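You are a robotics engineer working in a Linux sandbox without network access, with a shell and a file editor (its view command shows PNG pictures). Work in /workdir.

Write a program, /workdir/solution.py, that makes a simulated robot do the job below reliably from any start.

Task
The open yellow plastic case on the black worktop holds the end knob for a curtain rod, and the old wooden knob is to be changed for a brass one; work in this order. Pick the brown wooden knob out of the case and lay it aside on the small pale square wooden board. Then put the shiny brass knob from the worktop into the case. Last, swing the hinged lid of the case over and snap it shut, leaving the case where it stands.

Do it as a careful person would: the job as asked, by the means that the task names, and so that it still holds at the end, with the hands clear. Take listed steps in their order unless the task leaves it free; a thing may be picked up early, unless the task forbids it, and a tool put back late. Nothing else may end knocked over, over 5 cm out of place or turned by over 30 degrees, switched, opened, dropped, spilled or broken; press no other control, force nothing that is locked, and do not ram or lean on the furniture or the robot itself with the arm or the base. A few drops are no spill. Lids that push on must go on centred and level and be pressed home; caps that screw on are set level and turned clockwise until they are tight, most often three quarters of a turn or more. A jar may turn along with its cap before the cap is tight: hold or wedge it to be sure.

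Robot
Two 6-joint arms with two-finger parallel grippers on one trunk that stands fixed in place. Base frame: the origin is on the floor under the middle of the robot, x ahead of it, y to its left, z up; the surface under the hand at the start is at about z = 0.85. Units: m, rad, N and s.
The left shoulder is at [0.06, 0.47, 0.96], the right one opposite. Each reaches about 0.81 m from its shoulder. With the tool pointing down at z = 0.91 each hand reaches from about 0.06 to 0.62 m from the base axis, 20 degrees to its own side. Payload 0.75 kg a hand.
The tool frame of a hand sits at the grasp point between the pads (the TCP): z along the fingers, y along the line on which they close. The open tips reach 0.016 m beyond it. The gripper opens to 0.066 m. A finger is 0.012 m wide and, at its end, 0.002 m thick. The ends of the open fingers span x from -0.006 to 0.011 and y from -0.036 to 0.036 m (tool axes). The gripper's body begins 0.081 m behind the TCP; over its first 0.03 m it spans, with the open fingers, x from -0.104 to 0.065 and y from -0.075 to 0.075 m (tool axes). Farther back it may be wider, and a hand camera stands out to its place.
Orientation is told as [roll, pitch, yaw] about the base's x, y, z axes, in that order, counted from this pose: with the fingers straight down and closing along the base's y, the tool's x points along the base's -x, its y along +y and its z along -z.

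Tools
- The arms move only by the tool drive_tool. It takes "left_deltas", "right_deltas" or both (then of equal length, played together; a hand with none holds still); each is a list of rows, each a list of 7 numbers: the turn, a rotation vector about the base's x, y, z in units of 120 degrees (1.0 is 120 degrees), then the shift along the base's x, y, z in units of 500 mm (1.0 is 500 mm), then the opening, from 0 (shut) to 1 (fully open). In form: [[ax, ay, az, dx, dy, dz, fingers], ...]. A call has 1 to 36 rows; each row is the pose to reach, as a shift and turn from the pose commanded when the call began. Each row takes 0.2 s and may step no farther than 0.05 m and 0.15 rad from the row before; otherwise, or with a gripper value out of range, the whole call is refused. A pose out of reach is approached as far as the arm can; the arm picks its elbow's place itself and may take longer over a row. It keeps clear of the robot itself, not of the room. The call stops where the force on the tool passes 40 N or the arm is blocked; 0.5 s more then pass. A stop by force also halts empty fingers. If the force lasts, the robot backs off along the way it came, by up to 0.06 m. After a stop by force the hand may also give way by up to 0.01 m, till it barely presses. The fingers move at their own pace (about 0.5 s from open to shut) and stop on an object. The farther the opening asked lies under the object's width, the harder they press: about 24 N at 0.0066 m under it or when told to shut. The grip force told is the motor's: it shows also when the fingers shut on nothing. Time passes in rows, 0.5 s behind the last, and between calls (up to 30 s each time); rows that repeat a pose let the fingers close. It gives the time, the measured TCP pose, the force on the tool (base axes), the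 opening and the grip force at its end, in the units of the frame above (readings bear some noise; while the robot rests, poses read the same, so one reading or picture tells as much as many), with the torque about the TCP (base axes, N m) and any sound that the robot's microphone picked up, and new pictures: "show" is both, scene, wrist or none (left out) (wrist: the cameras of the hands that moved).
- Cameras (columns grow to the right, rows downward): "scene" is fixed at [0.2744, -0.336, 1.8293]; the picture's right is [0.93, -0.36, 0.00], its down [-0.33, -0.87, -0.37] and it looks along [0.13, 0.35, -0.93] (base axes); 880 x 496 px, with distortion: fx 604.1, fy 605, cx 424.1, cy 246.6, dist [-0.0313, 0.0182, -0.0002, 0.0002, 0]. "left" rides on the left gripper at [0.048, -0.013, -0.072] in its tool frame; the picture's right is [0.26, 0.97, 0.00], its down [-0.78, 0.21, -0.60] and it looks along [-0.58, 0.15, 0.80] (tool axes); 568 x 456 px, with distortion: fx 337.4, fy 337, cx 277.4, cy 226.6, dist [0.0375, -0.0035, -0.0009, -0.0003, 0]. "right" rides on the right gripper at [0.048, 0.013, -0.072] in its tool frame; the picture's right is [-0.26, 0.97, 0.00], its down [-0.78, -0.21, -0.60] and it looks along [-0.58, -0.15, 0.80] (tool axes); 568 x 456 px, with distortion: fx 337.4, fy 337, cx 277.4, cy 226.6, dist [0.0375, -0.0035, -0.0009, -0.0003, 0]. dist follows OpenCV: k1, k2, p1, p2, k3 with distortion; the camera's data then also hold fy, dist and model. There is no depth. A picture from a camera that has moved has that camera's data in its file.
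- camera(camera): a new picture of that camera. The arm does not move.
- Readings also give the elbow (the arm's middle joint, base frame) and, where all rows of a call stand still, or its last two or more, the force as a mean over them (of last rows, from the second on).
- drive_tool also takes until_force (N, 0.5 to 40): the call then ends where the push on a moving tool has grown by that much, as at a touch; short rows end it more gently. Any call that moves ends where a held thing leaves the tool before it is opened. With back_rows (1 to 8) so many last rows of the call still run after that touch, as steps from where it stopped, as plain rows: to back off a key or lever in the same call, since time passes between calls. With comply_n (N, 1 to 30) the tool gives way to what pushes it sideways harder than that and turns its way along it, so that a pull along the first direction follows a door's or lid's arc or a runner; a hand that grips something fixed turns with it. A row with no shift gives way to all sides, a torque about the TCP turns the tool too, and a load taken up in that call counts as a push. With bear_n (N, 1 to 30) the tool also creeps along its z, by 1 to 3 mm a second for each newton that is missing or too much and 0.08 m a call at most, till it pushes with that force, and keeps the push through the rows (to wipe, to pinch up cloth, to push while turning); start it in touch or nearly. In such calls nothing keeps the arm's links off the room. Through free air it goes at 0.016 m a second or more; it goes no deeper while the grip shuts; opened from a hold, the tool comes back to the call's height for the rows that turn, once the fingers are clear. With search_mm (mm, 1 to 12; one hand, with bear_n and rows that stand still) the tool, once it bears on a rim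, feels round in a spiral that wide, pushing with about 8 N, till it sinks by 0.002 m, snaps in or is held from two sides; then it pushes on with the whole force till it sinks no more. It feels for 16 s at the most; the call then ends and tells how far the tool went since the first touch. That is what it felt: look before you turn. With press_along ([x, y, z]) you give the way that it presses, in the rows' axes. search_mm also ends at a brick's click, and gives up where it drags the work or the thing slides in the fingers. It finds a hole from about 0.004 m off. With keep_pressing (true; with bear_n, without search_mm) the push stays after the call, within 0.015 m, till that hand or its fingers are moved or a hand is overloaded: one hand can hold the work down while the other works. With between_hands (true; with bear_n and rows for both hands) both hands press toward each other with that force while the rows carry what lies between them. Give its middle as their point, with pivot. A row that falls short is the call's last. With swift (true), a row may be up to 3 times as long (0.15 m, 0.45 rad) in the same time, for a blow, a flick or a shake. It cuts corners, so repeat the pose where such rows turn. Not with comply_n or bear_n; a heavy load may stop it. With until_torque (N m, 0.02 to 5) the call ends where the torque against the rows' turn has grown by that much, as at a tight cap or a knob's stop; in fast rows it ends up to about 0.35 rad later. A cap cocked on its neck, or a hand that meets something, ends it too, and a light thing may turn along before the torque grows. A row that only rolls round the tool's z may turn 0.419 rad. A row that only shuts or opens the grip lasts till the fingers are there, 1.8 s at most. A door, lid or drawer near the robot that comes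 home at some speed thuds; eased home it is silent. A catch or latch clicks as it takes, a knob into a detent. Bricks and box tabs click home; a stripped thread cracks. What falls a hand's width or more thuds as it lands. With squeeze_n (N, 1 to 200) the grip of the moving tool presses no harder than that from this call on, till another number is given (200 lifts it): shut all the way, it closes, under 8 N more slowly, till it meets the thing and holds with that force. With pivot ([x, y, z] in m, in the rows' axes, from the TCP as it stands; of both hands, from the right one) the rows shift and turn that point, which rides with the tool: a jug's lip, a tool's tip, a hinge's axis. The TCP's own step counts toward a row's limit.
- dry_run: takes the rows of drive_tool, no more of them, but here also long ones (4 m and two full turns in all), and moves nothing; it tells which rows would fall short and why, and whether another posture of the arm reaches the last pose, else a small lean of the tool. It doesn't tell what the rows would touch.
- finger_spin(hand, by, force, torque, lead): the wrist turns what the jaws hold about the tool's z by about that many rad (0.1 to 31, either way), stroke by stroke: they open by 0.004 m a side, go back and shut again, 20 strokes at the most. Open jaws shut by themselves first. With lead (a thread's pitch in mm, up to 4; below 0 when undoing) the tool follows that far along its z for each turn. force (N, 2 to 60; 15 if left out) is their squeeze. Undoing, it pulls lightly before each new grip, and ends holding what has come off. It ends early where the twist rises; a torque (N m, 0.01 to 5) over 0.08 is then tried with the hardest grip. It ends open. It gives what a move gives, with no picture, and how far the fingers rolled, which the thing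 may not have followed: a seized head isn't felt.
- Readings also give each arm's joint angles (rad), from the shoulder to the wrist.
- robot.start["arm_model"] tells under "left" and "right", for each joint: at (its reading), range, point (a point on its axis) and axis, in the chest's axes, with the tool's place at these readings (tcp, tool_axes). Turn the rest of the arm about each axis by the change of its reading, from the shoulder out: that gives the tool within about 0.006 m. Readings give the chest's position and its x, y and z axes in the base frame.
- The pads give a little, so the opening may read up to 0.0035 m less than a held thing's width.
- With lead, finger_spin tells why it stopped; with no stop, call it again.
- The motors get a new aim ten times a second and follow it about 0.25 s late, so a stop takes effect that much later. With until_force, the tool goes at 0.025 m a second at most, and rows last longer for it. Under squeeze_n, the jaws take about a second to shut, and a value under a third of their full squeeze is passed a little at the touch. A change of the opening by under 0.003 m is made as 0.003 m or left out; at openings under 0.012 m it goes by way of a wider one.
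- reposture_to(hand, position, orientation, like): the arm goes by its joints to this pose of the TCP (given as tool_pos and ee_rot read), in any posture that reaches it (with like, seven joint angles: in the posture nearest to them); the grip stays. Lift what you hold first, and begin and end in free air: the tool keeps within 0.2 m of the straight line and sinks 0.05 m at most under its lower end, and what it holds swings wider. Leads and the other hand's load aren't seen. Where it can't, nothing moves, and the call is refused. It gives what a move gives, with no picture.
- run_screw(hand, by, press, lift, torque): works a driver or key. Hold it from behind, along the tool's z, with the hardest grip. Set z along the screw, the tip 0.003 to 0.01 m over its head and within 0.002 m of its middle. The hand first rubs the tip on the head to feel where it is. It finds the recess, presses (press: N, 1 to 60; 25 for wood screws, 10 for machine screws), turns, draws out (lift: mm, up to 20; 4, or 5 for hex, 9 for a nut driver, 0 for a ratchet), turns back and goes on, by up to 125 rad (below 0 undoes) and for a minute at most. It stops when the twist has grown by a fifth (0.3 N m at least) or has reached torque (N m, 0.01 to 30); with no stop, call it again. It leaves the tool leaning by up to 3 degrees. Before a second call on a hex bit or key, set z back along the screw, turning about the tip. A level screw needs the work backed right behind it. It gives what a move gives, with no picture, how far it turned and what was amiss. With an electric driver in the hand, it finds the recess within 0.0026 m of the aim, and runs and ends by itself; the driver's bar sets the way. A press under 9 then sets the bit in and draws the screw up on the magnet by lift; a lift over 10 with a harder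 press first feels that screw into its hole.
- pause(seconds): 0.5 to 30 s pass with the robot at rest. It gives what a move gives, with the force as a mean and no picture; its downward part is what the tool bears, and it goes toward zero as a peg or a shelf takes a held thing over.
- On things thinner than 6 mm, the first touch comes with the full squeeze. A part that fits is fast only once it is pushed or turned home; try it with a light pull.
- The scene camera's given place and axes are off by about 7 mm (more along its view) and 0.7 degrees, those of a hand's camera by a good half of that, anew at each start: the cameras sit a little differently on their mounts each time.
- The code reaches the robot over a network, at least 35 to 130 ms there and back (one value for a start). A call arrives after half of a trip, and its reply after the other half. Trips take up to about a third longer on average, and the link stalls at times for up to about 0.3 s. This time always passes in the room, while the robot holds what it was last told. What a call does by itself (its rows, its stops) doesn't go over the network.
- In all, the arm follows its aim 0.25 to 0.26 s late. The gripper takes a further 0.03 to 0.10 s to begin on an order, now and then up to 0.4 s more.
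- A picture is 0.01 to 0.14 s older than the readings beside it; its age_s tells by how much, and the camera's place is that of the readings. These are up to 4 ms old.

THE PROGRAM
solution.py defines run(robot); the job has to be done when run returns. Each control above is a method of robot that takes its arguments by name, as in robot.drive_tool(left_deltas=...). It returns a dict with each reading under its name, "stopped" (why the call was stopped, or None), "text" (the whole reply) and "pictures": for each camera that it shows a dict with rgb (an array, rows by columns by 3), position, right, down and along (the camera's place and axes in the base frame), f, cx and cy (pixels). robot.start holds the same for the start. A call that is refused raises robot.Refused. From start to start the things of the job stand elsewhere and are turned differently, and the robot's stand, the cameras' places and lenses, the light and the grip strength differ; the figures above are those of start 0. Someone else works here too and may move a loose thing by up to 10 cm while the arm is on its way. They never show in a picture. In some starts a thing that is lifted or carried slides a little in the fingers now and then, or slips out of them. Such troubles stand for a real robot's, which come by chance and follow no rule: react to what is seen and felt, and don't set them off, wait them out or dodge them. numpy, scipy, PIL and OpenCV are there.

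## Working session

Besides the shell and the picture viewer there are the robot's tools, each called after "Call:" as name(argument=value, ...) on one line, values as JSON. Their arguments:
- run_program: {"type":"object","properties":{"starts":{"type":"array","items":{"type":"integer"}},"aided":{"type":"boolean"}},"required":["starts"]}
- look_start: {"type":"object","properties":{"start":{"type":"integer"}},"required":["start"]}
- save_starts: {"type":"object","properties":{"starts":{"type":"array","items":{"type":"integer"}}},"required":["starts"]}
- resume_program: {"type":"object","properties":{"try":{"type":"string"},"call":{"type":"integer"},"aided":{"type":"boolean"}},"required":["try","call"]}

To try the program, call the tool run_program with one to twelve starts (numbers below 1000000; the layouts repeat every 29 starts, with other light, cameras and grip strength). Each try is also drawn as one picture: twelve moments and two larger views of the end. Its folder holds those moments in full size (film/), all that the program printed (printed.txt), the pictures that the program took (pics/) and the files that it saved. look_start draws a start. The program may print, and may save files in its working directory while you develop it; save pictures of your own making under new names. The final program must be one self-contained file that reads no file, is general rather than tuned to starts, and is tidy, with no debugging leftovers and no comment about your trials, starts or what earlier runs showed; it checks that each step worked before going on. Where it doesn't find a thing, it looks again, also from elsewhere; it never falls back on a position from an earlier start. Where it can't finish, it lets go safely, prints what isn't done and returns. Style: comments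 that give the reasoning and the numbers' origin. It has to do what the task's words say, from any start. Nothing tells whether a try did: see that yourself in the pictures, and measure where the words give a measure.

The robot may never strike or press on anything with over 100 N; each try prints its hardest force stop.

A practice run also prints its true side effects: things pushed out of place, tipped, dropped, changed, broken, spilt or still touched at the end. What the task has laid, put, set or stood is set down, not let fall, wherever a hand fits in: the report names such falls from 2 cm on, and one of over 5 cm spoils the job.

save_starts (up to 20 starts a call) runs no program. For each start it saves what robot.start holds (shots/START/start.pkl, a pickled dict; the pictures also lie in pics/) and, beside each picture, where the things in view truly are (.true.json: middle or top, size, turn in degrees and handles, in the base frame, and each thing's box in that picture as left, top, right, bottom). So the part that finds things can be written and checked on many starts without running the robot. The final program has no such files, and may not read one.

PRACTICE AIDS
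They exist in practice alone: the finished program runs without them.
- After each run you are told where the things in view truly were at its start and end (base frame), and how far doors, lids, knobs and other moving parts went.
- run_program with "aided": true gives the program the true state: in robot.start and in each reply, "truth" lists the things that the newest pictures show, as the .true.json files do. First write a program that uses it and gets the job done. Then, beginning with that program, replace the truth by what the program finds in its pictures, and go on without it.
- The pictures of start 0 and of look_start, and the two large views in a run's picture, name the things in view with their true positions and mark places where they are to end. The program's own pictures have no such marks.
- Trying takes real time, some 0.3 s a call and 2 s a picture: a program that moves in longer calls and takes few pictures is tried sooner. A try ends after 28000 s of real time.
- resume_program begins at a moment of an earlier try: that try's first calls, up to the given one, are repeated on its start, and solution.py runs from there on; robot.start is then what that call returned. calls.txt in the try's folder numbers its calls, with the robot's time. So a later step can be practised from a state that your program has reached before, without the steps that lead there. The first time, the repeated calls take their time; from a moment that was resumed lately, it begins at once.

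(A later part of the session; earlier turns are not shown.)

View /tmp/m1.png

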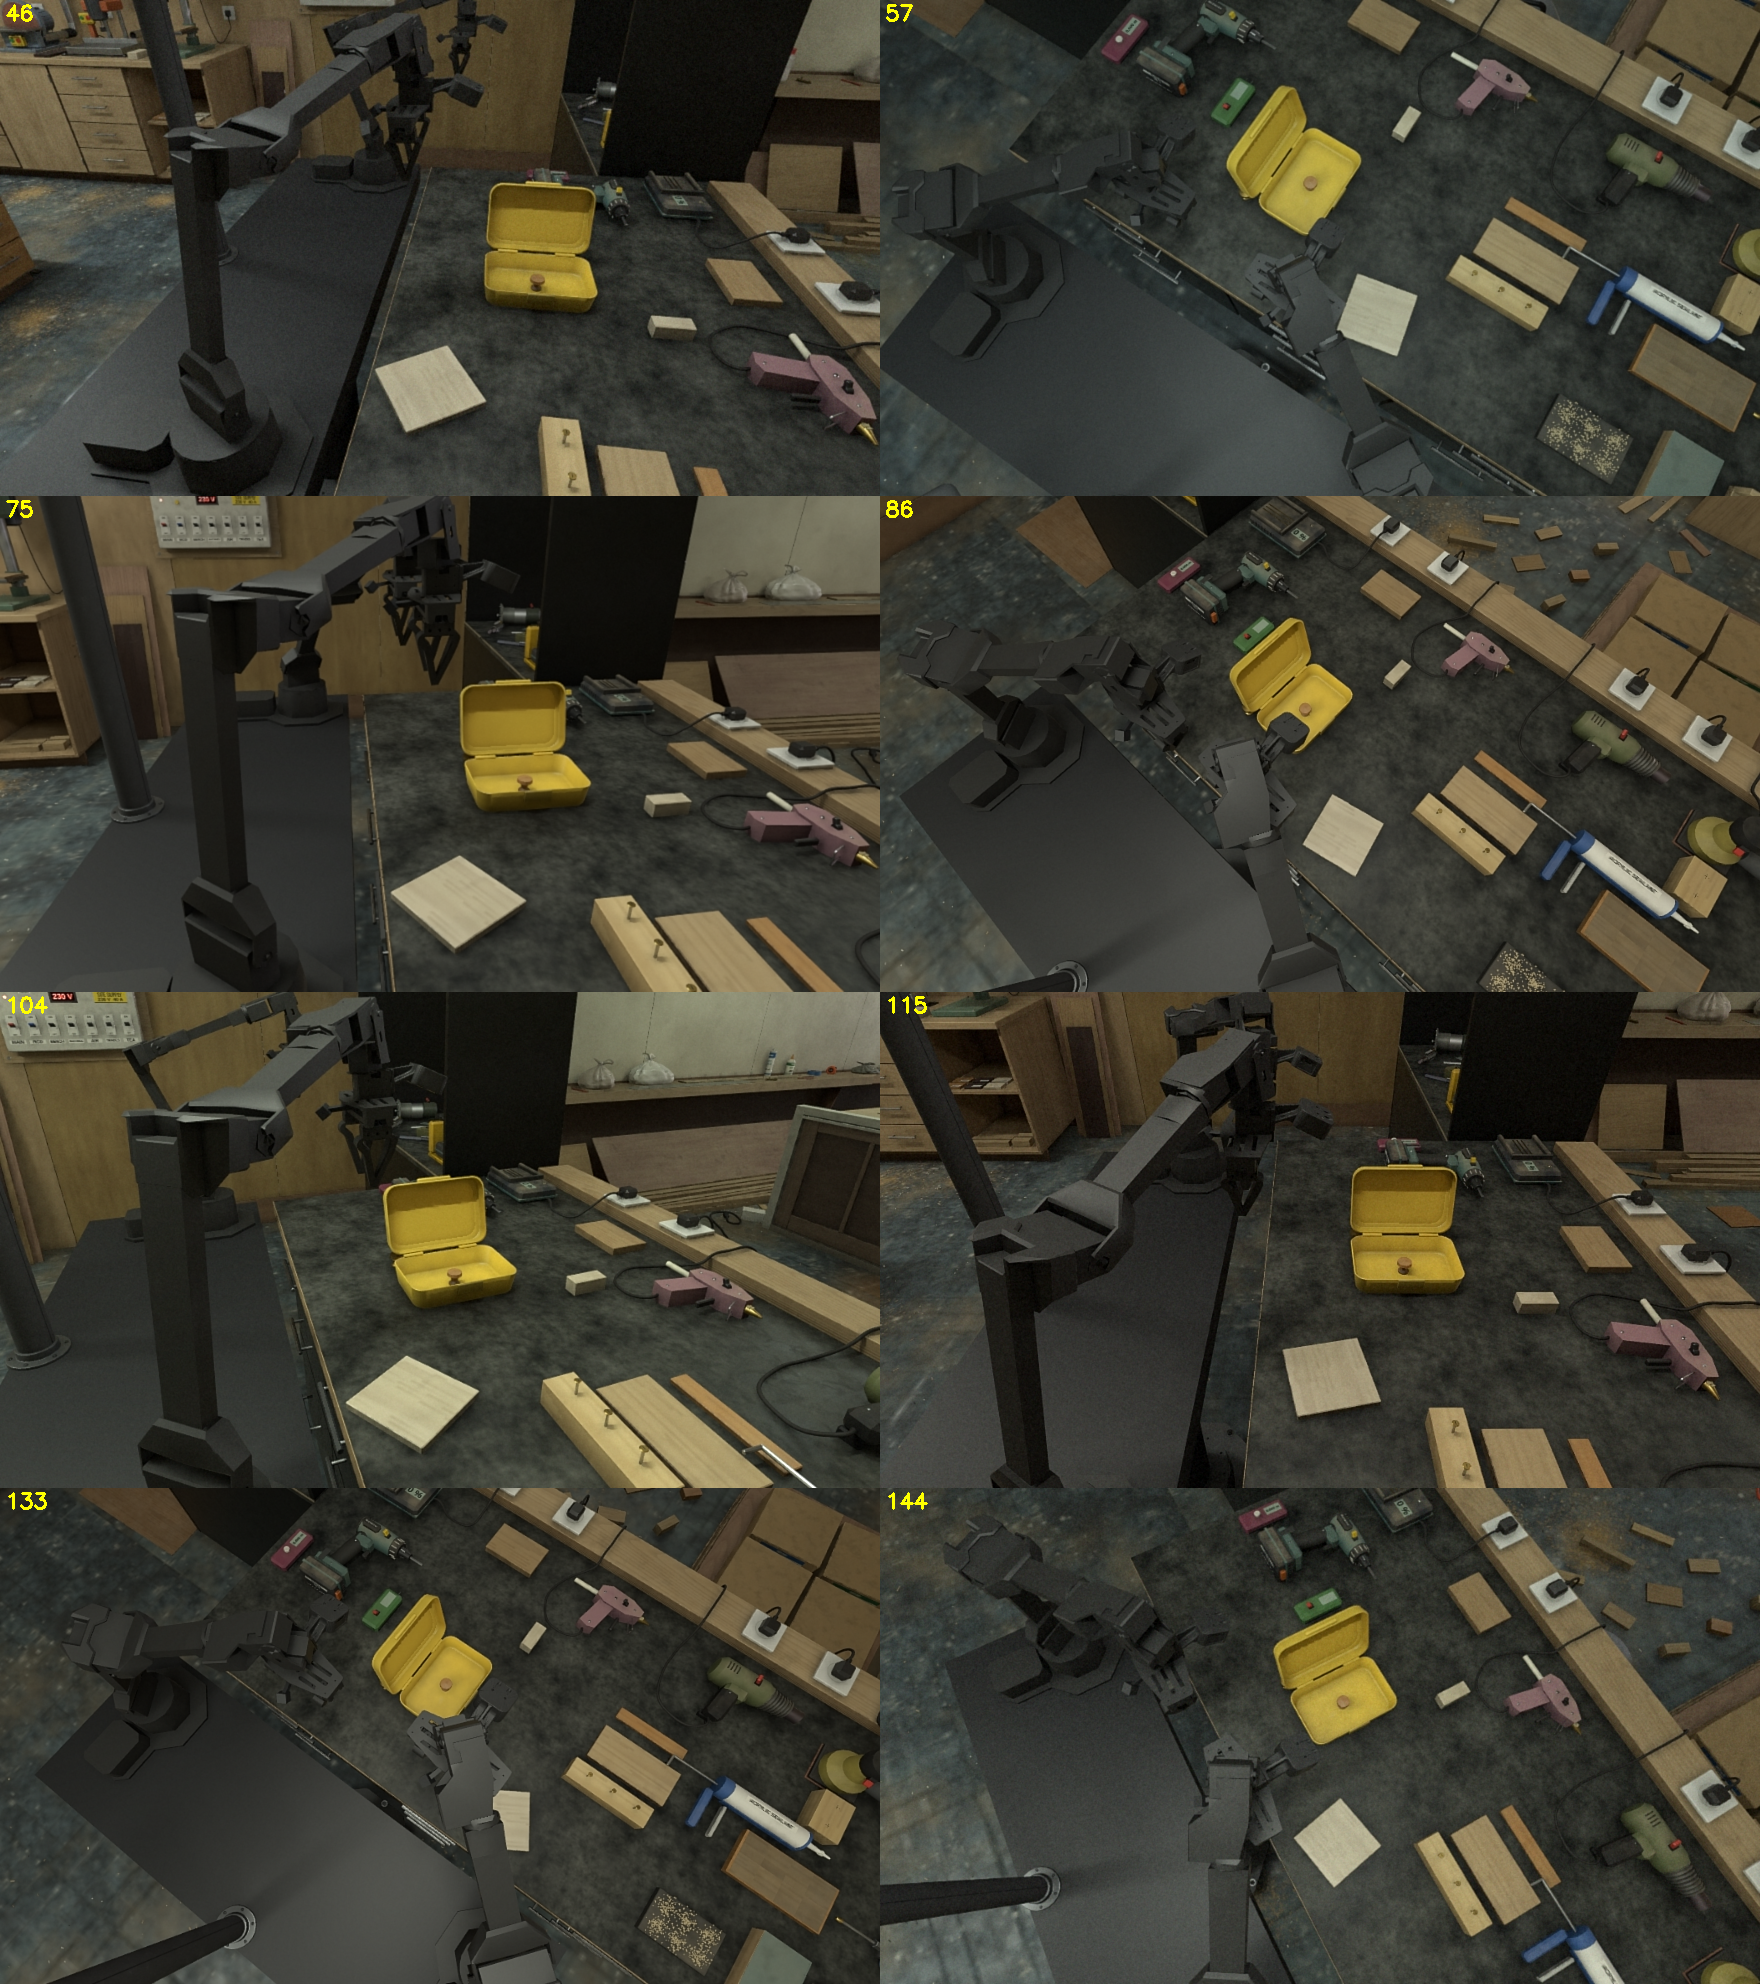

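```bash
cd /workdir; ls; ls dev src runs; cat src/10_head.py src/20_arm.py
```

```text
dev
dump.py
mont.py
pics
runs
shots
solution.py
src
start0
truth.py
dev:
base.py
e1.py
e2.py
e3.py
fing.pkl
fing.py
fit0.py
kin0.py
knobfit.py
mlog.py
vis0.py

runs:
003_start0
004_start1
004_start33
004_start4
005_start0

src:
10_head.py
20_arm.py
"""Change the knob in the yellow case and snap its lid shut.

The fixed camera tells roughly where things are. Each hand camera is first calibrated on the
outline of its own fingers; after that, fitting the known shapes of the case, the board and
the knobs to a picture tells where the hand truly is among them, which the joint readings
tell only to some millimetres and degrees. Grasps are chosen by reach and by the room that
the whole hand has beside the case and its lid.
"""
import cv2
import numpy as np
from scipy.optimize import least_squares
from scipy.spatial.transform import Rotation, Slerp

UP = np.array([0.0, 0.0, 1.0])
TABLE = 0.85            # height of the worktop, as given


class GiveUp(Exception):
    """A step cannot be finished; the text tells which."""


def unit(v):
    return v / np.linalg.norm(v, axis=-1, keepdims=True)


def turn(vector):
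    return Rotation.from_rotvec(vector).as_matrix()


def turn_between(a, b):
    """The rotation vector, in base axes, that takes orientation a to b."""
    return Rotation.from_matrix(b @ a.T).as_rotvec()


def squared_up(matrix):
    """The nearest true rotation to axes that were rounded for printing."""
    u, _, v = np.linalg.svd(matrix)
    return u @ v


FINGERS_DOWN = np.diag([-1.0, 1.0, -1.0])


def attitude(heading, tilt):
    """Tool axes with the fingers leaning by `tilt` toward `heading` and closing level."""
    return turn(UP * heading) @ turn([0.0, -tilt, 0.0]) @ FINGERS_DOWN


# ------------------------------------------------------------------------------ the arms

JOINTS = [0, 1, 3, 4, 5, 6]         # the third entry of the readings is no joint on this arm
# How far each joint trails its command by friction (rad): half the step that a reversal
# of the command needs before the joint moves again.
FRICTION = np.array([0.0025, 0.017, 0.0065, 0.0035, 0.004, 0.001])
FULL_OPENING = 0.066
ROW_SHIFT, ROW_TURN, MOST_ROWS = 0.048, 0.145, 36       # just inside drive_tool's limits


class Arm:
    """One arm: its kinematics and moves to true poses, with friction and sag allowed for."""

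    def __init__(self, robot, side):
        self.robot, self.side = robot, side
        model = robot.start["arm_model"][side]
        chest = np.array(robot.start["chest position"])
        self.zero = np.array(model["at"])[JOINTS]
        self.limits = np.array(model["range"])[JOINTS]
        self.points = np.array(model["point"])[JOINTS] + chest
        self.axes = unit(np.array(model["axis"])[JOINTS])
        self.tcp = np.array(model["tcp"]) + chest
        self.tool = squared_up(np.array(model["tool_axes"]).T)
        self.shoulder, elbow, wrist = self.points[[1, 2, 4]]
        self.upper_arm = np.linalg.norm(elbow - self.shoulder)
        self.forearm = np.linalg.norm(wrist - elbow)
        self.hand_length = np.linalg.norm(self.tcp - wrist)
        self.reading = robot.start
        self.aim = self.read_pose()         # the pose last commanded
        self.sag = np.zeros(6)              # command minus reading, friction apart
        self.slack = np.zeros(6)            # -1..1: the way that each joint last moved
        self.shift = np.zeros(3)            # true pose minus reading, as last seen
        self.twist = np.eye(3)
        self.opening = FULL_OPENING

    def read(self, name):
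        return np.array(self.reading[f"{self.side}_{name}"])

    def read_pose(self):
        axes = Rotation.from_euler("xyz", self.read("ee_rot")).as_matrix() @ FINGERS_DOWN
        return self.read("tool_pos"), axes

    def pose(self):
        """The best estimate of the true pose of the TCP."""
        p, axes = self.read_pose()
        return p + self.shift, self.twist @ axes

    def joints(self):
        return self.read("joint angles")[JOINTS]

    def forward(self, q):
        """TCP, tool axes and Jacobian at the joint angles q."""
        spin, offset = np.eye(3), np.zeros(3)
        axes, points = [], []
        steps = turn(self.axes * (q - self.zero)[:, None])
        for axis, point, step in zip(self.axes, self.points, steps):
            axes.append(spin @ axis)
            points.append(spin @ point + offset)
            offset = offset + spin @ (point - step @ point)
            spin = spin @ step
        p, axes = spin @ self.tcp + offset, np.array(axes)
        return p, spin @ self.tool, np.r_[np.cross(axes, p - np.array(points)).T, axes.T]

    def inverse(self, p, axes, q):
        """Joint angles near q for a pose; damped, so that a straight joint does no harm."""
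        for _ in range(20):
            at, facing, jacobian = self.forward(q)
            miss = np.r_[p - at, turn_between(facing, axes)]
            if np.abs(miss).max() < 2e-4:
                break
            step = np.linalg.solve(jacobian.T @ jacobian + 2e-4 * np.eye(6), jacobian.T @ miss)
            q = q + np.clip(step, -0.3, 0.3)
        return q

    def trailing(self, q, slack):
        """Command minus pose (shift, turn) that friction asks for at q."""
        return self.forward(q)[2] @ (slack * FRICTION)

    def commands(self, waypoints, step):
        """Poses to command, row by row, so that the tool truly runs through the waypoints."""
        p, axes = self.read_pose()
        q, slack, poses = self.joints(), self.slack, []
        for goal, facing in waypoints:
            goal, facing = goal - self.shift, self.twist.T @ facing
            swing = turn_between(axes, facing)
            n = int(max(np.linalg.norm(goal - p) / step, np.linalg.norm(swing) / (3.5 * step))) + 1
            for part in np.arange(1, n + 1) / n:
                at, way = p + part * (goal - p), turn(part * swing) @ axes
                q, before = self.inverse(at, way, q), q
                # A joint that has to move by 4 mrad is taken across its whole dead band.
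                slack = np.clip(slack + (q - before) / 0.002, -1, 1)
                lead = self.sag + self.trailing(q, slack)
                poses.append((at + lead[:3], turn(lead[3:]) @ way))
            p, axes = goal, facing
        return poses, slack

    def play(self, poses, **options):
        """Send commanded poses as rows, in as many calls as they need."""
        rows, (p, axes) = [], self.aim
        for goal, facing in poses:
            swing = turn_between(axes, facing)
            n = int(max(np.linalg.norm(goal - p) / ROW_SHIFT, np.linalg.norm(swing) / ROW_TURN)) + 1
            rows += [(p + i / n * (goal - p), turn(i / n * swing) @ axes) for i in range(1, n + 1)]
            p, axes = goal, facing
        for first in range(0, len(rows), MOST_ROWS):
            batch, (p, axes) = rows[first:first + MOST_ROWS], self.aim
            deltas = [[*(turn_between(axes, facing) / np.radians(120)), *((goal - p) / 0.5),
                       self.opening / FULL_OPENING] for goal, facing in batch]
            self.reading = self.robot.drive_tool(**{f"{self.side}_deltas": deltas}, **options)
            self.aim = batch[-1]
            if self.reading["stopped"]:
                # The robot now holds the pose where it stopped, not the one commanded.
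                self.aim = self.read_pose()
                self.sag, self.slack = np.zeros(6), np.zeros(6)
                return False
        return True

    def move(self, *waypoints, step=0.03, free=True, **options):
        """Go through true poses at `step` metres a row; False if the call was stopped.

        After a `free` move, one that touches nothing, what is left of the error is sag.
        """
        poses, self.slack = self.commands(waypoints, step)
        if not self.play(poses + poses[-1:], **options):
            return False
        if free:
            p, axes = self.read_pose()
            lead = np.r_[self.aim[0] - p, turn_between(axes, self.aim[1])]
            self.sag = lead - self.trailing(self.joints(), self.slack)
        return True

    def set_fingers(self, opening, **options):
        """Open or shut in place; four rows (0.8 s) outlast the fingers' 0.5 s of travel."""
        self.opening = opening
        return self.play([self.aim] * 4, **options)
```

```bash
cd /workdir; cat dev/fit0.py dev/fing.py dev/knobfit.py truth.py dev/vis0.py mont.py dev/mlog.py
```

```text
import sys; sys.path+=['/workdir','/workdir/dev']
import pickle,numpy as np,cv2
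from scipy.spatial.transform import Rotation as Rot
from scipy.optimize import least_squares
from vis0 import *
np.set_printoptions(precision=4,suppress=True,linewidth=200)
def rays(c,uv):
    K=np.array([[c['f'],0,c['cx']],[0,c['fy'],c['cy']],[0,0,1]])
    n=cv2.undistortPoints(np.asarray(uv,float).reshape(-1,1,2),K,np.array(c['dist'],float)).reshape(-1,2)
    d=np.c_[n,np.ones(len(n))]; return d/np.linalg.norm(d,axis=1)[:,None]
def axes(c):
    u,s,v=np.linalg.svd(np.c_[c['right'],c['down'],c['along']]); return u@v
def ring(a,b,r,z,n=6):
    t=np.linspace(0,np.pi/2,n); o=[]
    for k,(sx,sy) in enumerate([(1,1),(-1,1),(-1,-1),(1,-1)]):
        o.append(np.c_[sx*(a-r+r*np.cos(t)),sy*(b-r+r*np.sin(t)),np.full(n,z)])
    return np.vstack(o)
def gap(V,eye,D):
    """signed angle from rays D to the outline of the convex body V"""
    w=np.clip(eye,V.min(0),V.max(0))-eye; w/=np.linalg.norm(w)
    a=np.cross(w,[.6,.7,.38]); a/=np.linalg.norm(a); b=np.cross(w,a)
    Q=V-eye; z=Q@w
    i=cv2.convexHull(np.c_[Q@a/z,Q@b/z].astype(np.float32),returnPoints=False)[:,0]
    H=Q[i]; N=np.cross(H,np.roll(H,-1,0)); L=np.linalg.norm(N,axis=1); N=N[L>1e-12]/L[L>1e-12,None]
    N*=-np.sign(N@H.mean(0))[:,None]
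    return (D@N.T).max(1)
def box(x,y,z): return np.array([[a,b,c] for a in x for b in y for c in z])
def parts(s):
    a,b,r=s[0:3]
    base=np.vstack([ring(a,b,r,s[3]),ring(a-s[4],b-s[4],r-s[4],s[5]),ring(a-s[6],b-s[6],r-s[6]*.8,0)])
    l1=np.vstack([ring(a+s[7],b+s[7],r+s[7],.0435+s[14]),ring(a+s[8],b+s[8],r+s[8],.0435+s[9])])
    l2=np.vstack([ring(a-s[10],b-s[10],r-s[10]*.6,.0435+s[9]),ring(a-s[10],b-s[10],r-s[10]*.6,.0435+s[11]),ring(a-s[12],b-s[12],r-s[12]*.6,.0435+s[13])])
    tab=box([-s[15],s[15]],[-b-s[16],-b],[s[17],s[18]])
    cat=box([-s[19],s[19]],[-b-s[20],-b+.004],[s[21],s[22]])
    return [base,cat],[l1,l2,tab]
PIV=np.array([0,.071,.044])
def resid(s,eye,D,ang=105):
    B,L=parts(s); R=Rot.from_euler('x',-ang,degrees=True).as_matrix()
    e2=(eye-PIV)@R+PIV; D2=D@R
    return np.min([gap(V,eye,D) for V in B]+[gap(V,e2,D2) for V in L],0)
def edges(c,hand):
    im=cv2.GaussianBlur(c['rgb'].astype(np.float32),(0,0),.8)+4
    u=np.log(im[...,0]/im[...,1]); v=np.log(im[...,1]/im[...,2])
    m=((v>.5)&(u<.3)&(u>-.05)&(im[...,1]>30)).astype(np.uint8)
    m=cv2.morphologyEx(m,cv2.MORPH_OPEN,np.ones((3,3)))
    cs,_=cv2.findContours(m,cv2.RETR_EXTERNAL,cv2.CHAIN_APPROX_NONE)
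    Y=im[...,1]-im[...,2]; out=[]
    for k in cs:
        if cv2.contourArea(k)<1500: continue
        p=k[:,0].astype(float); t=np.roll(p,-3,0)-np.roll(p,3,0); t/=np.linalg.norm(t,axis=1)[:,None]+1e-9; n=np.c_[-t[:,1],t[:,0]]
        s=np.arange(-4,4.01,.25); q=p[:,None]+s[None,:,None]*n[:,None]
        pr=cv2.remap(Y,q[...,0].astype(np.float32),q[...,1].astype(np.float32),cv2.INTER_CUBIC)
        g=-(pr[:,4:]-pr[:,:-4]); j=g.argmax(1); p2=p+s[j+2][:,None]*n
        h,w=m.shape; ok=(p[:,0]>5)&(p[:,1]>5)&(p[:,0]<w-6)&(p[:,1]<h-6)&(g.max(1)>3)
        if hand is not None: ok&=~hand[p[:,1].astype(int),p[:,0].astype(int)]
        out.append(p2[ok][::3])
    return np.vstack(out) if out else np.zeros((0,2))
def fmask(h):
    m=np.zeros((456,568),np.uint8)
    P={'left':[[(0,143),(171,128),(171,160),(20,456),(0,456)],[(388,182),(568,275),(568,456),(415,456),(374,210)]],
       'right':[[(397,120),(568,125),(568,456),(560,456),(397,155)],[(165,180),(179,207),(131,456),(0,456),(0,275)]]}[h]
    for p in P: cv2.fillPoly(m,[np.array(p)],1)
    return cv2.dilate(m,np.ones((15,15)))>0
if __name__=='__main__':
    log=pickle.load(open('runs/003_start0/log.pkl','rb'))
    C=np.array([.5,-.05,.85]); V=[]
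    for i,(tag,o,_) in enumerate(log[:25]):
        for h,c in o.get('pictures',{}).items():
            if h=='scene' and i!=1: continue
            e=edges(c,None if h=='scene' else fmask(h))
            if len(e)>70 and i not in(12,14,15,16,17,18) and not(i==1 and h!='scene'): V.append((i,h,c,e,rays(c,e)))
    s0=np.array([.105,.069,.022,.043,.006,.005,.01,0,-.001,.02,.006,.024,.016,.034,0,.03,.007,.045,.053,.03,.004,.02,.04])
    def rv(s,x,v):
        c=v[2]; R=Rot.from_rotvec(x[3:]).as_matrix()@axes(c)
        return resid(s,c['position']+x[:3]-C,v[4]@R.T)*c['f']
    X=np.zeros((len(V),6))
    def rob(r,k): return r/np.sqrt(np.sqrt(1+(r/k)**2)*np.sqrt(1+(r/k)**2))*1 if 0 else np.sign(r)*k*np.sqrt(np.log1p((r/k)**2))
    for j,v in enumerate(V):
        for k in(10,3): X[j]=least_squares(lambda x:np.r_[rob(rv(s0,x,v),k),x[:3]/.004,x[3:]/.04],X[j],x_scale=.01).x
    from scipy.sparse import lil_matrix
    n=len(s0)
    for k in(3,1):
        def f(z):
            s=z[:n]; o=[]
            for j,v in enumerate(V):
                x=z[n+6*j:n+6*j+6]; o+=[rob(rv(s,x,v),k),x[:3]/.01,x[3:]/.1]
            w=np.full(n,.003); w[0]=.00002
            return np.r_[np.concatenate(o),(s-s0)/w]
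        z=np.r_[s0 if k==3 else s,X.ravel()]; S=lil_matrix((len(f(z)),len(z)),dtype=int); S[:,:n]=1; a=0
        for j,v in enumerate(V): S[a:a+len(v[3])+6,n+6*j:n+6*j+6]=1; a+=len(v[3])+6
        z=least_squares(f,z,jac_sparsity=S,x_scale=.01,max_nfev=60,tr_options=dict(maxiter=2000,atol=1e-10,btol=1e-10)).x; s=z[:n]; X=z[n:].reshape(-1,6)
    print(list(s.round(4).tolist()))
    ims=[]
    for x,v in zip(X,V):
        r=rv(s,x,v); o=log[v[0]][1]; h=v[1]; c=v[2]; extra=''
        if h!='scene':
            R=Rot.from_rotvec(x[3:]).as_matrix(); tp=np.array(log[v[0]-(h+'_tool_pos' not in o)][1][h+'_tool_pos'])
            extra='tcp err %s'%((R@(tp-c['position'])+c['position']+x[:3]-tp)*1000).round(1)
        print(v[0],h,len(r),'med %.2f in %.2f'%(np.median(abs(r)),np.mean(abs(r)<1.5)),(x[:3]*1000).round(1),np.degrees(x[3:]).round(1),extra)
        if h!='scene':
            im=c['rgb'][...,::-1].copy()
            for p,q in zip(v[3],r): cv2.circle(im,tuple(p.round().astype(int)),1,(0,255,0) if abs(q)<1 else (0,0,255) if q>0 else (255,0,0),-1)
            ims.append(im)
    ims=[ims[i] for i in(0,2,4,6,-4,-3,-2,-1,3)]
    cv2.imwrite('/tmp/z.jpg',np.vstack([np.hstack(ims[i:i+3]) for i in range(0,len(ims),3)]))
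import sys; sys.path+=['/workdir','/workdir/dev']
import pickle,numpy as np,cv2
from fit0 import *; from base import rpy
MOUNT={}
def nominal(o,h):
    c=dict(o['pictures'][h]); R=rpy(o[h+'_ee_rot']); p=np.array(o[h+'_tool_pos'])
    return R.T@(c['position']-p),R.T@axes(c)
S=[pickle.load(open(f'shots/{s}/start.pkl','rb')) for s in range(40)]
for h in('left','right'):
    N=[nominal(o,h) for o in S]; P=np.array([n[0] for n in N]); Rm=Rot.from_matrix([n[1] for n in N])
    print(h,P.mean(0),P.std(0),Rm.mean().as_matrix().T.round(4).tolist(),np.degrees((Rm*Rm.mean().inv()).magnitude()).max())
    MOUNT[h]=(P.mean(0),Rm.mean().as_matrix())
def cam(h,c,x):
    R=Rot.from_rotvec(x[3:]).as_matrix()@MOUNT[h][1]
    return dict(c,position=MOUNT[h][0]+x[:3],right=R[:,0],down=R[:,1],along=R[:,2])
def segs(V,w):
    o=[]
    for s in(1,-1):
        Q=(V+[0,w/2,0])*[1,s,1]
        o+=[(Q[0],Q[1],s),(Q[1],Q[2],s),(Q[2],Q[3],s)]
    return o
def samples(c,V,w):
    P=[];N=[];I=[]
    for k,(a,b,s) in enumerate(segs(V,w)):
        t=np.linspace(.15,.85,8) if k%3==1 else np.linspace(0.02,.98,20); Q=a+t[:,None]*(b-a)
        p=proj(c,Q); d=proj(c,Q+(b-a)*1e-3)-p; d/=np.linalg.norm(d,axis=1)[:,None]
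        P.append(p); N.append(np.c_[-d[:,1],d[:,0]]*s); I+=[k]*len(t)
    return np.vstack(P),np.vstack(N),np.array(I)
def samp(L,q): return cv2.remap(L,q[...,0].astype(np.float32),q[...,1].astype(np.float32),cv2.INTER_LINEAR,borderMode=cv2.BORDER_REPLICATE)
def lum(c): return np.log(cv2.GaussianBlur(c['rgb'].astype(np.float32).mean(2),(0,0),1.)+8)
def search(h,views,V):
    x=np.zeros(6)
    for span,step,reach in((.014,.001,2.5),(.0012,.0003,1.5)):
        g=np.arange(-span,span+1e-9,step); G=np.stack(np.meshgrid(g,g,g),-1).reshape(-1,3); sc=0
        for c,w in views:
            p,n,_=samples(cam(h,c,x),V,w); Jm=np.stack([(samples(cam(h,c,x+np.eye(6)[i]*1e-3),V,w)[0]-samples(cam(h,c,x-np.eye(6)[i]*1e-3),V,w)[0])/2e-3 for i in range(3)])
            q=p+np.einsum('gi,ipk->gpk',G,Jm); L=lum(c)
            sc=sc+np.clip(samp(L,q+reach*n)-samp(L,q-reach*n),-.1,.3).mean(1)
        x[:3]+=G[sc.argmax()]
    return x,sc.max()/len(views)
if __name__=='__main__':
    D=[(s,h,[(S[s]['pictures'][h],.0659)]) for s in range(40) for h in('left','right')]
    for s in(1,4,33):
        for tag,o,_ in pickle.load(open(f'runs/004_start{s}/log.pkl','rb')):
            if tag[0]=='F': D[2*s+1][2].append((o['pictures']['right'],o['right_width']))
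    V=np.array([[.018,.011,-.02],[.0055,0,.016],[-.0035,0,.016],[-.012,0,-.03]])
    # first shape from hand-picked points of start 0
    pk=[('left',-1,[(60,138.5),(171,130),(171,160),(100,300)]),('left',1,[(480,229),(388,183),(375,210),(395,335)]),('right',1,[(500,124),(397,121),(397,155),(478,305)]),('right',-1,[(80,227),(165,181),(179,207),(155,335)])]
    def f0(z):
        V=z[:12].reshape(4,3); o=[]
        for h,s,pts in pk:
            c=cam(h,S[0]['pictures'][h],np.r_[z[12:15] if h=='left' else z[15:18],0,0,0]); p=proj(c,(V+[0,.033,0])*[1,s,1]); pts=np.array(pts,float)
            o+=list((p[1:3]-pts[1:3]).ravel())
            for i,j in((0,1),(3,2)):
                d=p[i]-p[j]; d/=np.linalg.norm(d); e=pts[i]-p[j]; o.append(d[0]*e[1]-d[1]*e[0])
        return np.r_[o,z[12:]/.004,(V[:,2]-[-.02,.016,.016,-.03])/.0002,V[1:3,1]/.001]
    z=least_squares(f0,np.r_[V.ravel(),np.zeros(6)],x_scale=.01); V=z.x[:12].reshape(4,3); print(V,z.x[12:],abs(z.fun).max())
    for it in range(2):
        X=[];OB=[]
        for s,h,views in D:
            x,sc=search(h,views,V); X.append(x); ob=[]
            for c,w in views:
                p,n,I=samples(cam(h,c,x),V,w); t=np.arange(-4,4.01,.25); pr=samp(cv2.GaussianBlur(c['rgb'].astype(np.float32).mean(2),(0,0),.8),p[:,None]+t[None,:,None]*n[:,None]); g=pr[:,6:]-pr[:,:-6]
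                ok=(g.max(1)>6)&(p[:,0]>5)&(p[:,0]<562)&(p[:,1]<450); ob.append((c,w,rays(c,p+t[g.argmax(1)+3][:,None]*n)[ok],I[ok]))
            OB.append(ob)
        def rv(V,x,h,ob):
            o=[]
            for c,w,d,I in ob:
                k=cam(h,c,x); N=np.array([np.cross(a-k['position'],b-k['position']) for a,b,_ in segs(V,w)]); N/=np.linalg.norm(N,axis=1)[:,None]
                r=((d@np.c_[k['right'],k['down'],k['along']].T)*N[I]).sum(1)*337
                o.append(np.sign(r)*np.sqrt(np.log1p((r/.5)**2)))
            return np.r_[np.concatenate(o),x[:3]/.004,x[3:]/.007]
        X=np.array(X)
        for gn in range(25):   # Gauss-Newton with dense normal equations
            n=12+6*len(D); H=np.zeros((n,n)); b=np.zeros(n); cost=0
            for j,((s,h,_),ob) in enumerate(zip(D,OB)):
                z=np.r_[V.ravel(),X[j]]; F=lambda z:rv(z[:12].reshape(4,3),z[12:],h,ob); r=F(z); Jm=np.stack([(F(z+1e-7*e)-r)/1e-7 for e in np.eye(18)],1); ix=np.r_[:12,12+6*j:18+6*j]
                H[np.ix_(ix,ix)]+=Jm.T@Jm; b[ix]+=Jm.T@r; cost+=r@r
            for i,v,sg in((2,-.02,1e-5),(11,-.03,1e-5),(5,.016,.001),(8,.016,.001)): H[i,i]+=sg**-2; b[i]+=(V.ravel()[i]-v)/sg**2
            d=-np.linalg.solve(H,b)*.7; V=V+d[:12].reshape(4,3); X+=d[12:].reshape(-1,6)
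        print(V.round(5).tolist(),cost,'mean',X.mean(0),'sd',X.std(0),'max',abs(X).max(0))
    pickle.dump((V,X,MOUNT),open('dev/fing.pkl','wb'))
    ims=[]
    for j in np.argsort(-np.linalg.norm(X[:,:3],axis=1))[:6]:
        s,h,views=D[j]; c,w=views[0]; im=(255*(c['rgb'][...,::-1]/255.)**.6).astype(np.uint8).copy()
        for p in samples(cam(h,c,X[j]),V,w)[0]: cv2.circle(im,tuple(p.round().astype(int)),1,(0,255,0),-1)
        print(s,h,X[j]); ims.append(im)
    cv2.imwrite('/tmp/z.jpg',np.vstack([np.hstack(ims[:3]),np.hstack(ims[3:])]))
import sys; sys.path+=['/workdir','/workdir/dev']
from fit0 import *
log=pickle.load(open('runs/003_start0/log.pkl','rb'))
for h in('left','right'):
    o=[]
    for tag,r,_ in log:
        if h in r.get('pictures',{}):
            im=cv2.GaussianBlur(r['pictures'][h]['rgb'].astype(np.float32),(0,0),1.5)+4; u=np.log(im[...,0]/im[...,1]); v=np.log(im[...,1]/im[...,2]); m=(abs(u)<.2)&(abs(v)<.25)&(im[...,1]>40)
            o.append('%.2f/%.2f'%(np.median(u[m]),np.median(v[m])))
    print(h,*o)
def lathe(prof):
    t=np.arange(20)*np.pi/10
    return np.vstack([np.c_[r*np.cos(t),r*np.sin(t),np.full(20,z)] for r,z in prof])
def kparts(s): return [lathe([(s[0],0),(s[0],s[1]),(s[2],s[3])]),lathe([(s[2],s[3]),(s[2],s[4])]),lathe([(s[2],s[4]),(s[5],s[6]),(s[7],s[8]),(1e-4,s[9])])]
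def kedges(c,wood,uv):
    im=cv2.GaussianBlur(c['rgb'].astype(np.float32),(0,0),1.)+4; u=np.log(im[...,0]/im[...,1]); v=np.log(im[...,1]/im[...,2])
    m=((u>.33*(u+v))&(u+v>.3)) if wood else (u+v>.4)&(u>.03)
    cs,_=cv2.findContours(cv2.morphologyEx(m.astype(np.uint8),cv2.MORPH_OPEN,np.ones((3,3))),cv2.RETR_EXTERNAL,cv2.CHAIN_APPROX_NONE)
    k=max([k for k in cs if len(k)>60],key=lambda k:cv2.pointPolygonTest(k,tuple(uv),True))
    p=k[:,0].astype(float); t=np.roll(p,-3,0)-np.roll(p,3,0); t/=np.linalg.norm(t,axis=1)[:,None]+1e-9; n=np.c_[-t[:,1],t[:,0]]
    s=np.arange(-3,3.01,.25); q=p[:,None]+s[None,:,None]*n[:,None]
    pr=cv2.remap(im,q[...,0].astype(np.float32),q[...,1].astype(np.float32),cv2.INTER_CUBIC)
    g=np.linalg.norm(pr[:,4:]-pr[:,:-4],axis=2); return (p+s[g.argmax(1)+2][:,None]*n)[::2]
V=[]
for i,h in[(3,'right'),(4,'right'),(5,'right'),(6,'right'),(7,'right'),(13,'left'),(14,'left'),(15,'left'),(16,'left'),(17,'left'),(18,'left'),(20,'left')]:
    o=log[i][1]; c=o['pictures'][h]; P=[t for t in o['truth'] if t['name']=='cabinet knob' and (t['centre'][2]>.866)==(h=='right')][0]['centre']
    e=kedges(c,h=='right',proj(c,P)[0]); V.append((c,np.array(P)-[0,0,.014],e,rays(c,e)))
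s0=np.array([.012,.002,.006,.006,.014,.0148,.018,.014,.025,.028]); n=len(s0)
def rv(s,x,v):
    c=v[0]; R=Rot.from_rotvec(x[3:]).as_matrix()@axes(c)
    return np.min([gap(W,c['position']+x[:3]-v[1],v[3]@R.T) for W in kparts(s)],0)*337
rob=lambda r,k:np.sign(r)*k*np.sqrt(np.log1p((r/k)**2))
X=np.array([least_squares(lambda x:np.r_[rob(rv(s0,x,v),3),x[:3]/.005,x[3:]/.03],np.zeros(6),x_scale=.01).x for v in V])
w=np.full(n,.002); w[5]=w[9]=2e-5
z=least_squares(lambda z:np.r_[np.concatenate([np.r_[rob(rv(z[:n],x,v),.7),x[:3]/.008,x[3:]/.04] for x,v in zip(z[n:].reshape(-1,6),V)]),(z[:n]-s0)/w],np.r_[s0,X.ravel()],x_scale=.01,max_nfev=25).x
print(z[:n])
for x,v in zip(z[n:].reshape(-1,6),V):
    r=rv(z[:n],x,v); print(len(r),'%.2f %.2f'%(np.median(abs(r)),np.mean(abs(r)<1)),(x[:3]*1e3).round(1),np.degrees(x[3:]).round(1))
import json,pickle,numpy as np
def truth(s):
    th={}
    for c in ['scene','left','right']:
        for t in json.load(open(f'/workdir/shots/{s}/pics/000_{c}.true.json'))['things']:
            th[(t['name'],tuple(t['centre']))]=t
    o={}
    for (n,c),t in th.items():
        if n=='cabinet knob': o['wood' if c[2]>0.866 else 'brass']=np.array(c)
        if n=='lunch box': o['case']=np.array(c); o['yaw']=t['yaw']
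        if n=='ash test square': o['board']=np.array(c); o['byaw']=t['yaw']
    return o
if __name__=='__main__':
    L=np.array([.06,.47]);R=np.array([.06,-.47])
    for s in range(40):
        o=truth(s); c=o['case'][:2]; b=o['brass'][:2]
        d=pickle.load(open(f'shots/{s}/start.pkl','rb'))
        print(s,c,o['yaw'],'brass',b,'rel end/pivot',np.round([b[0]-c[0]+.105,b[1]-c[1]-.071],3),'R-case %.3f L-case %.3f L-brass %.3f R-brass %.3f R-board %.3f'%tuple(np.linalg.norm(x) for x in(c-R,c-L,b-L,b-R,o['board'][:2]-R)),d['pictures']['scene']['position'].round(2),d['pictures']['scene']['f'],d['pictures']['left']['f'])
import numpy as np,cv2
def proj(c,P):
    d=np.atleast_2d(P)-c['position']; z=d@c['along']; x=d@c['right']/z; y=d@c['down']/z
    k1,k2,p1,p2,k3=c['dist']; r=x*x+y*y; s=1+k1*r+k2*r*r+k3*r**3
    return np.c_[c['cx']+c['f']*(x*s+2*p1*x*y+p2*(r+2*x*x)),c['cy']+c['fy']*(y*s+p1*(r+2*y*y)+2*p2*x*y)]
import pickle,sys,numpy as np,cv2
cam=sys.argv[1]; ids=[int(a) for a in sys.argv[3:]]
ims=[]
for s in ids:
    d=pickle.load(open(f'shots/{s}/start.pkl','rb'))
    im=d['pictures'][cam]['rgb'][:,:,::-1].copy()
    cv2.putText(im,str(s),(5,20),0,0.7,(0,255,255),2)
    ims.append(im)
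n=2 if cam=='scene' else 3
while len(ims)%n: ims.append(ims[0]*0)
cv2.imwrite(sys.argv[2],np.vstack([np.hstack(ims[i:i+n]) for i in range(0,len(ims),n)]))
import pickle,sys,numpy as np,cv2
log=pickle.load(open(sys.argv[1]+'/log.pkl','rb')); cam=sys.argv[2]; a,b=int(sys.argv[3]),int(sys.argv[4]); gam=float(sys.argv[5]) if len(sys.argv)>5 else 1
ims=[]
for i,(tag,o,c) in enumerate(log):
    if cam in o.get('pictures',{}):
        im=(255*(o['pictures'][cam]['rgb'][:,:,::-1]/255.)**gam).astype(np.uint8).copy(); cv2.putText(im,f'{i} {tag}',(5,20),0,0.6,(0,255,255),2); ims.append(im)
ims=ims[a:b]; n=2 if cam=='scene' else 3
while len(ims)%n: ims.append(ims[0]*0)
cv2.imwrite('/tmp/m_%s.jpg'%cam,np.vstack([np.hstack(ims[i:i+n]) for i in range(0,len(ims),n)]))
```

```bash
cd /workdir; python3 mont.py scene /tmp/a.jpg 0 1 2 3 4 5 6 7; python3 dev/mlog.py runs/003_start0 right 0 9; ls shots | wc -l; cat shots/0/pics/000_scene.true.json | head -c 2500
```

```text
80
{"time_s": 0.0, "things": [{"name": "cabinet knob", "centre": [0.5, -0.05, 0.868], "size": [0.03, 0.029, 0.028], "yaw": -90.0, "tilt": 0, "foot_top_z": [0.854, 0.882], "box": [476, 255, 494, 270]}, {"name": "ash test square", "centre": [0.42, -0.259, 0.856], "size": [0.13, 0.13, 0.012], "yaw": 134.0, "tilt": 0, "foot_top_z": [0.85, 0.862], "box": [434, 346, 542, 458]}, {"name": "cabinet knob", "centre": [0.42, 0.196, 0.864], "size": [0.03, 0.029, 0.028], "yaw": -32.0, "tilt": 0, "foot_top_z": [0.85, 0.878], "box": [384, 152, 400, 170]}, {"name": "lunch box", "centre": [0.5, -0.05, 0.871], "size": [0.21, 0.138, 0.043], "yaw": 0.0, "tilt": 0, "foot_top_z": [0.85, 0.893], "box": [417, 208, 556, 318]}, {"name": "lunch box lid", "centre": [0.5, 0.062, 0.96], "handles": [[0.5, 0.064, 1.031]], "moves": "turns", "axis": [-1.0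, 0.0, 0.0], "pivot": [0.5, 0.021, 0.894], "now": 105.0, "shut_open": [0.0, 105.0], "box": [401, 141, 531, 238]}, {"name": "timber moisture meter switch", "centre": [0.546, 0.195, 0.885], "handles": [[0.546, 0.195, 0.884]], "moves": "turns", "axis": [0.0, 1.0, 0.0], "pivot": [0.55, 0.195, 0.876], "now": -0.0, "shut_open": [0.0, 50.0], "box": [453, 131, 464, 141]}, {"name": "rail with started screws first screw", "centre": [0.505, -0.43, 0.905], "moves": "slides", "axis": [0.0, 0.0, -1.0], "now": 0.0, "shut_open": [0.0, 0.022], "box": [588, 485, 598, 493]}, {"name": "driver pack release button", "centre": [0.529, 0.298, 0.887], "handles": [[0.529, 0.292, 0.887]], "moves": "slides", "axis": [0.0, 1.0, 0.0], "now": -0.0, "shut_open": [0.0, 0.004], "box": [424, 87, 432, 100]}, {"name": "timber moisture meter", "centre": [0.576, 0.195, 0.863], "size": [0.122, 0.05, 0.026], "yaw": 0.0, "tilt": 0, "foot_top_z": [0.85, 0.876], "handles": [[0.54, 0.195, 0.863]], "box": [437, 117, 503, 159]}]}
```

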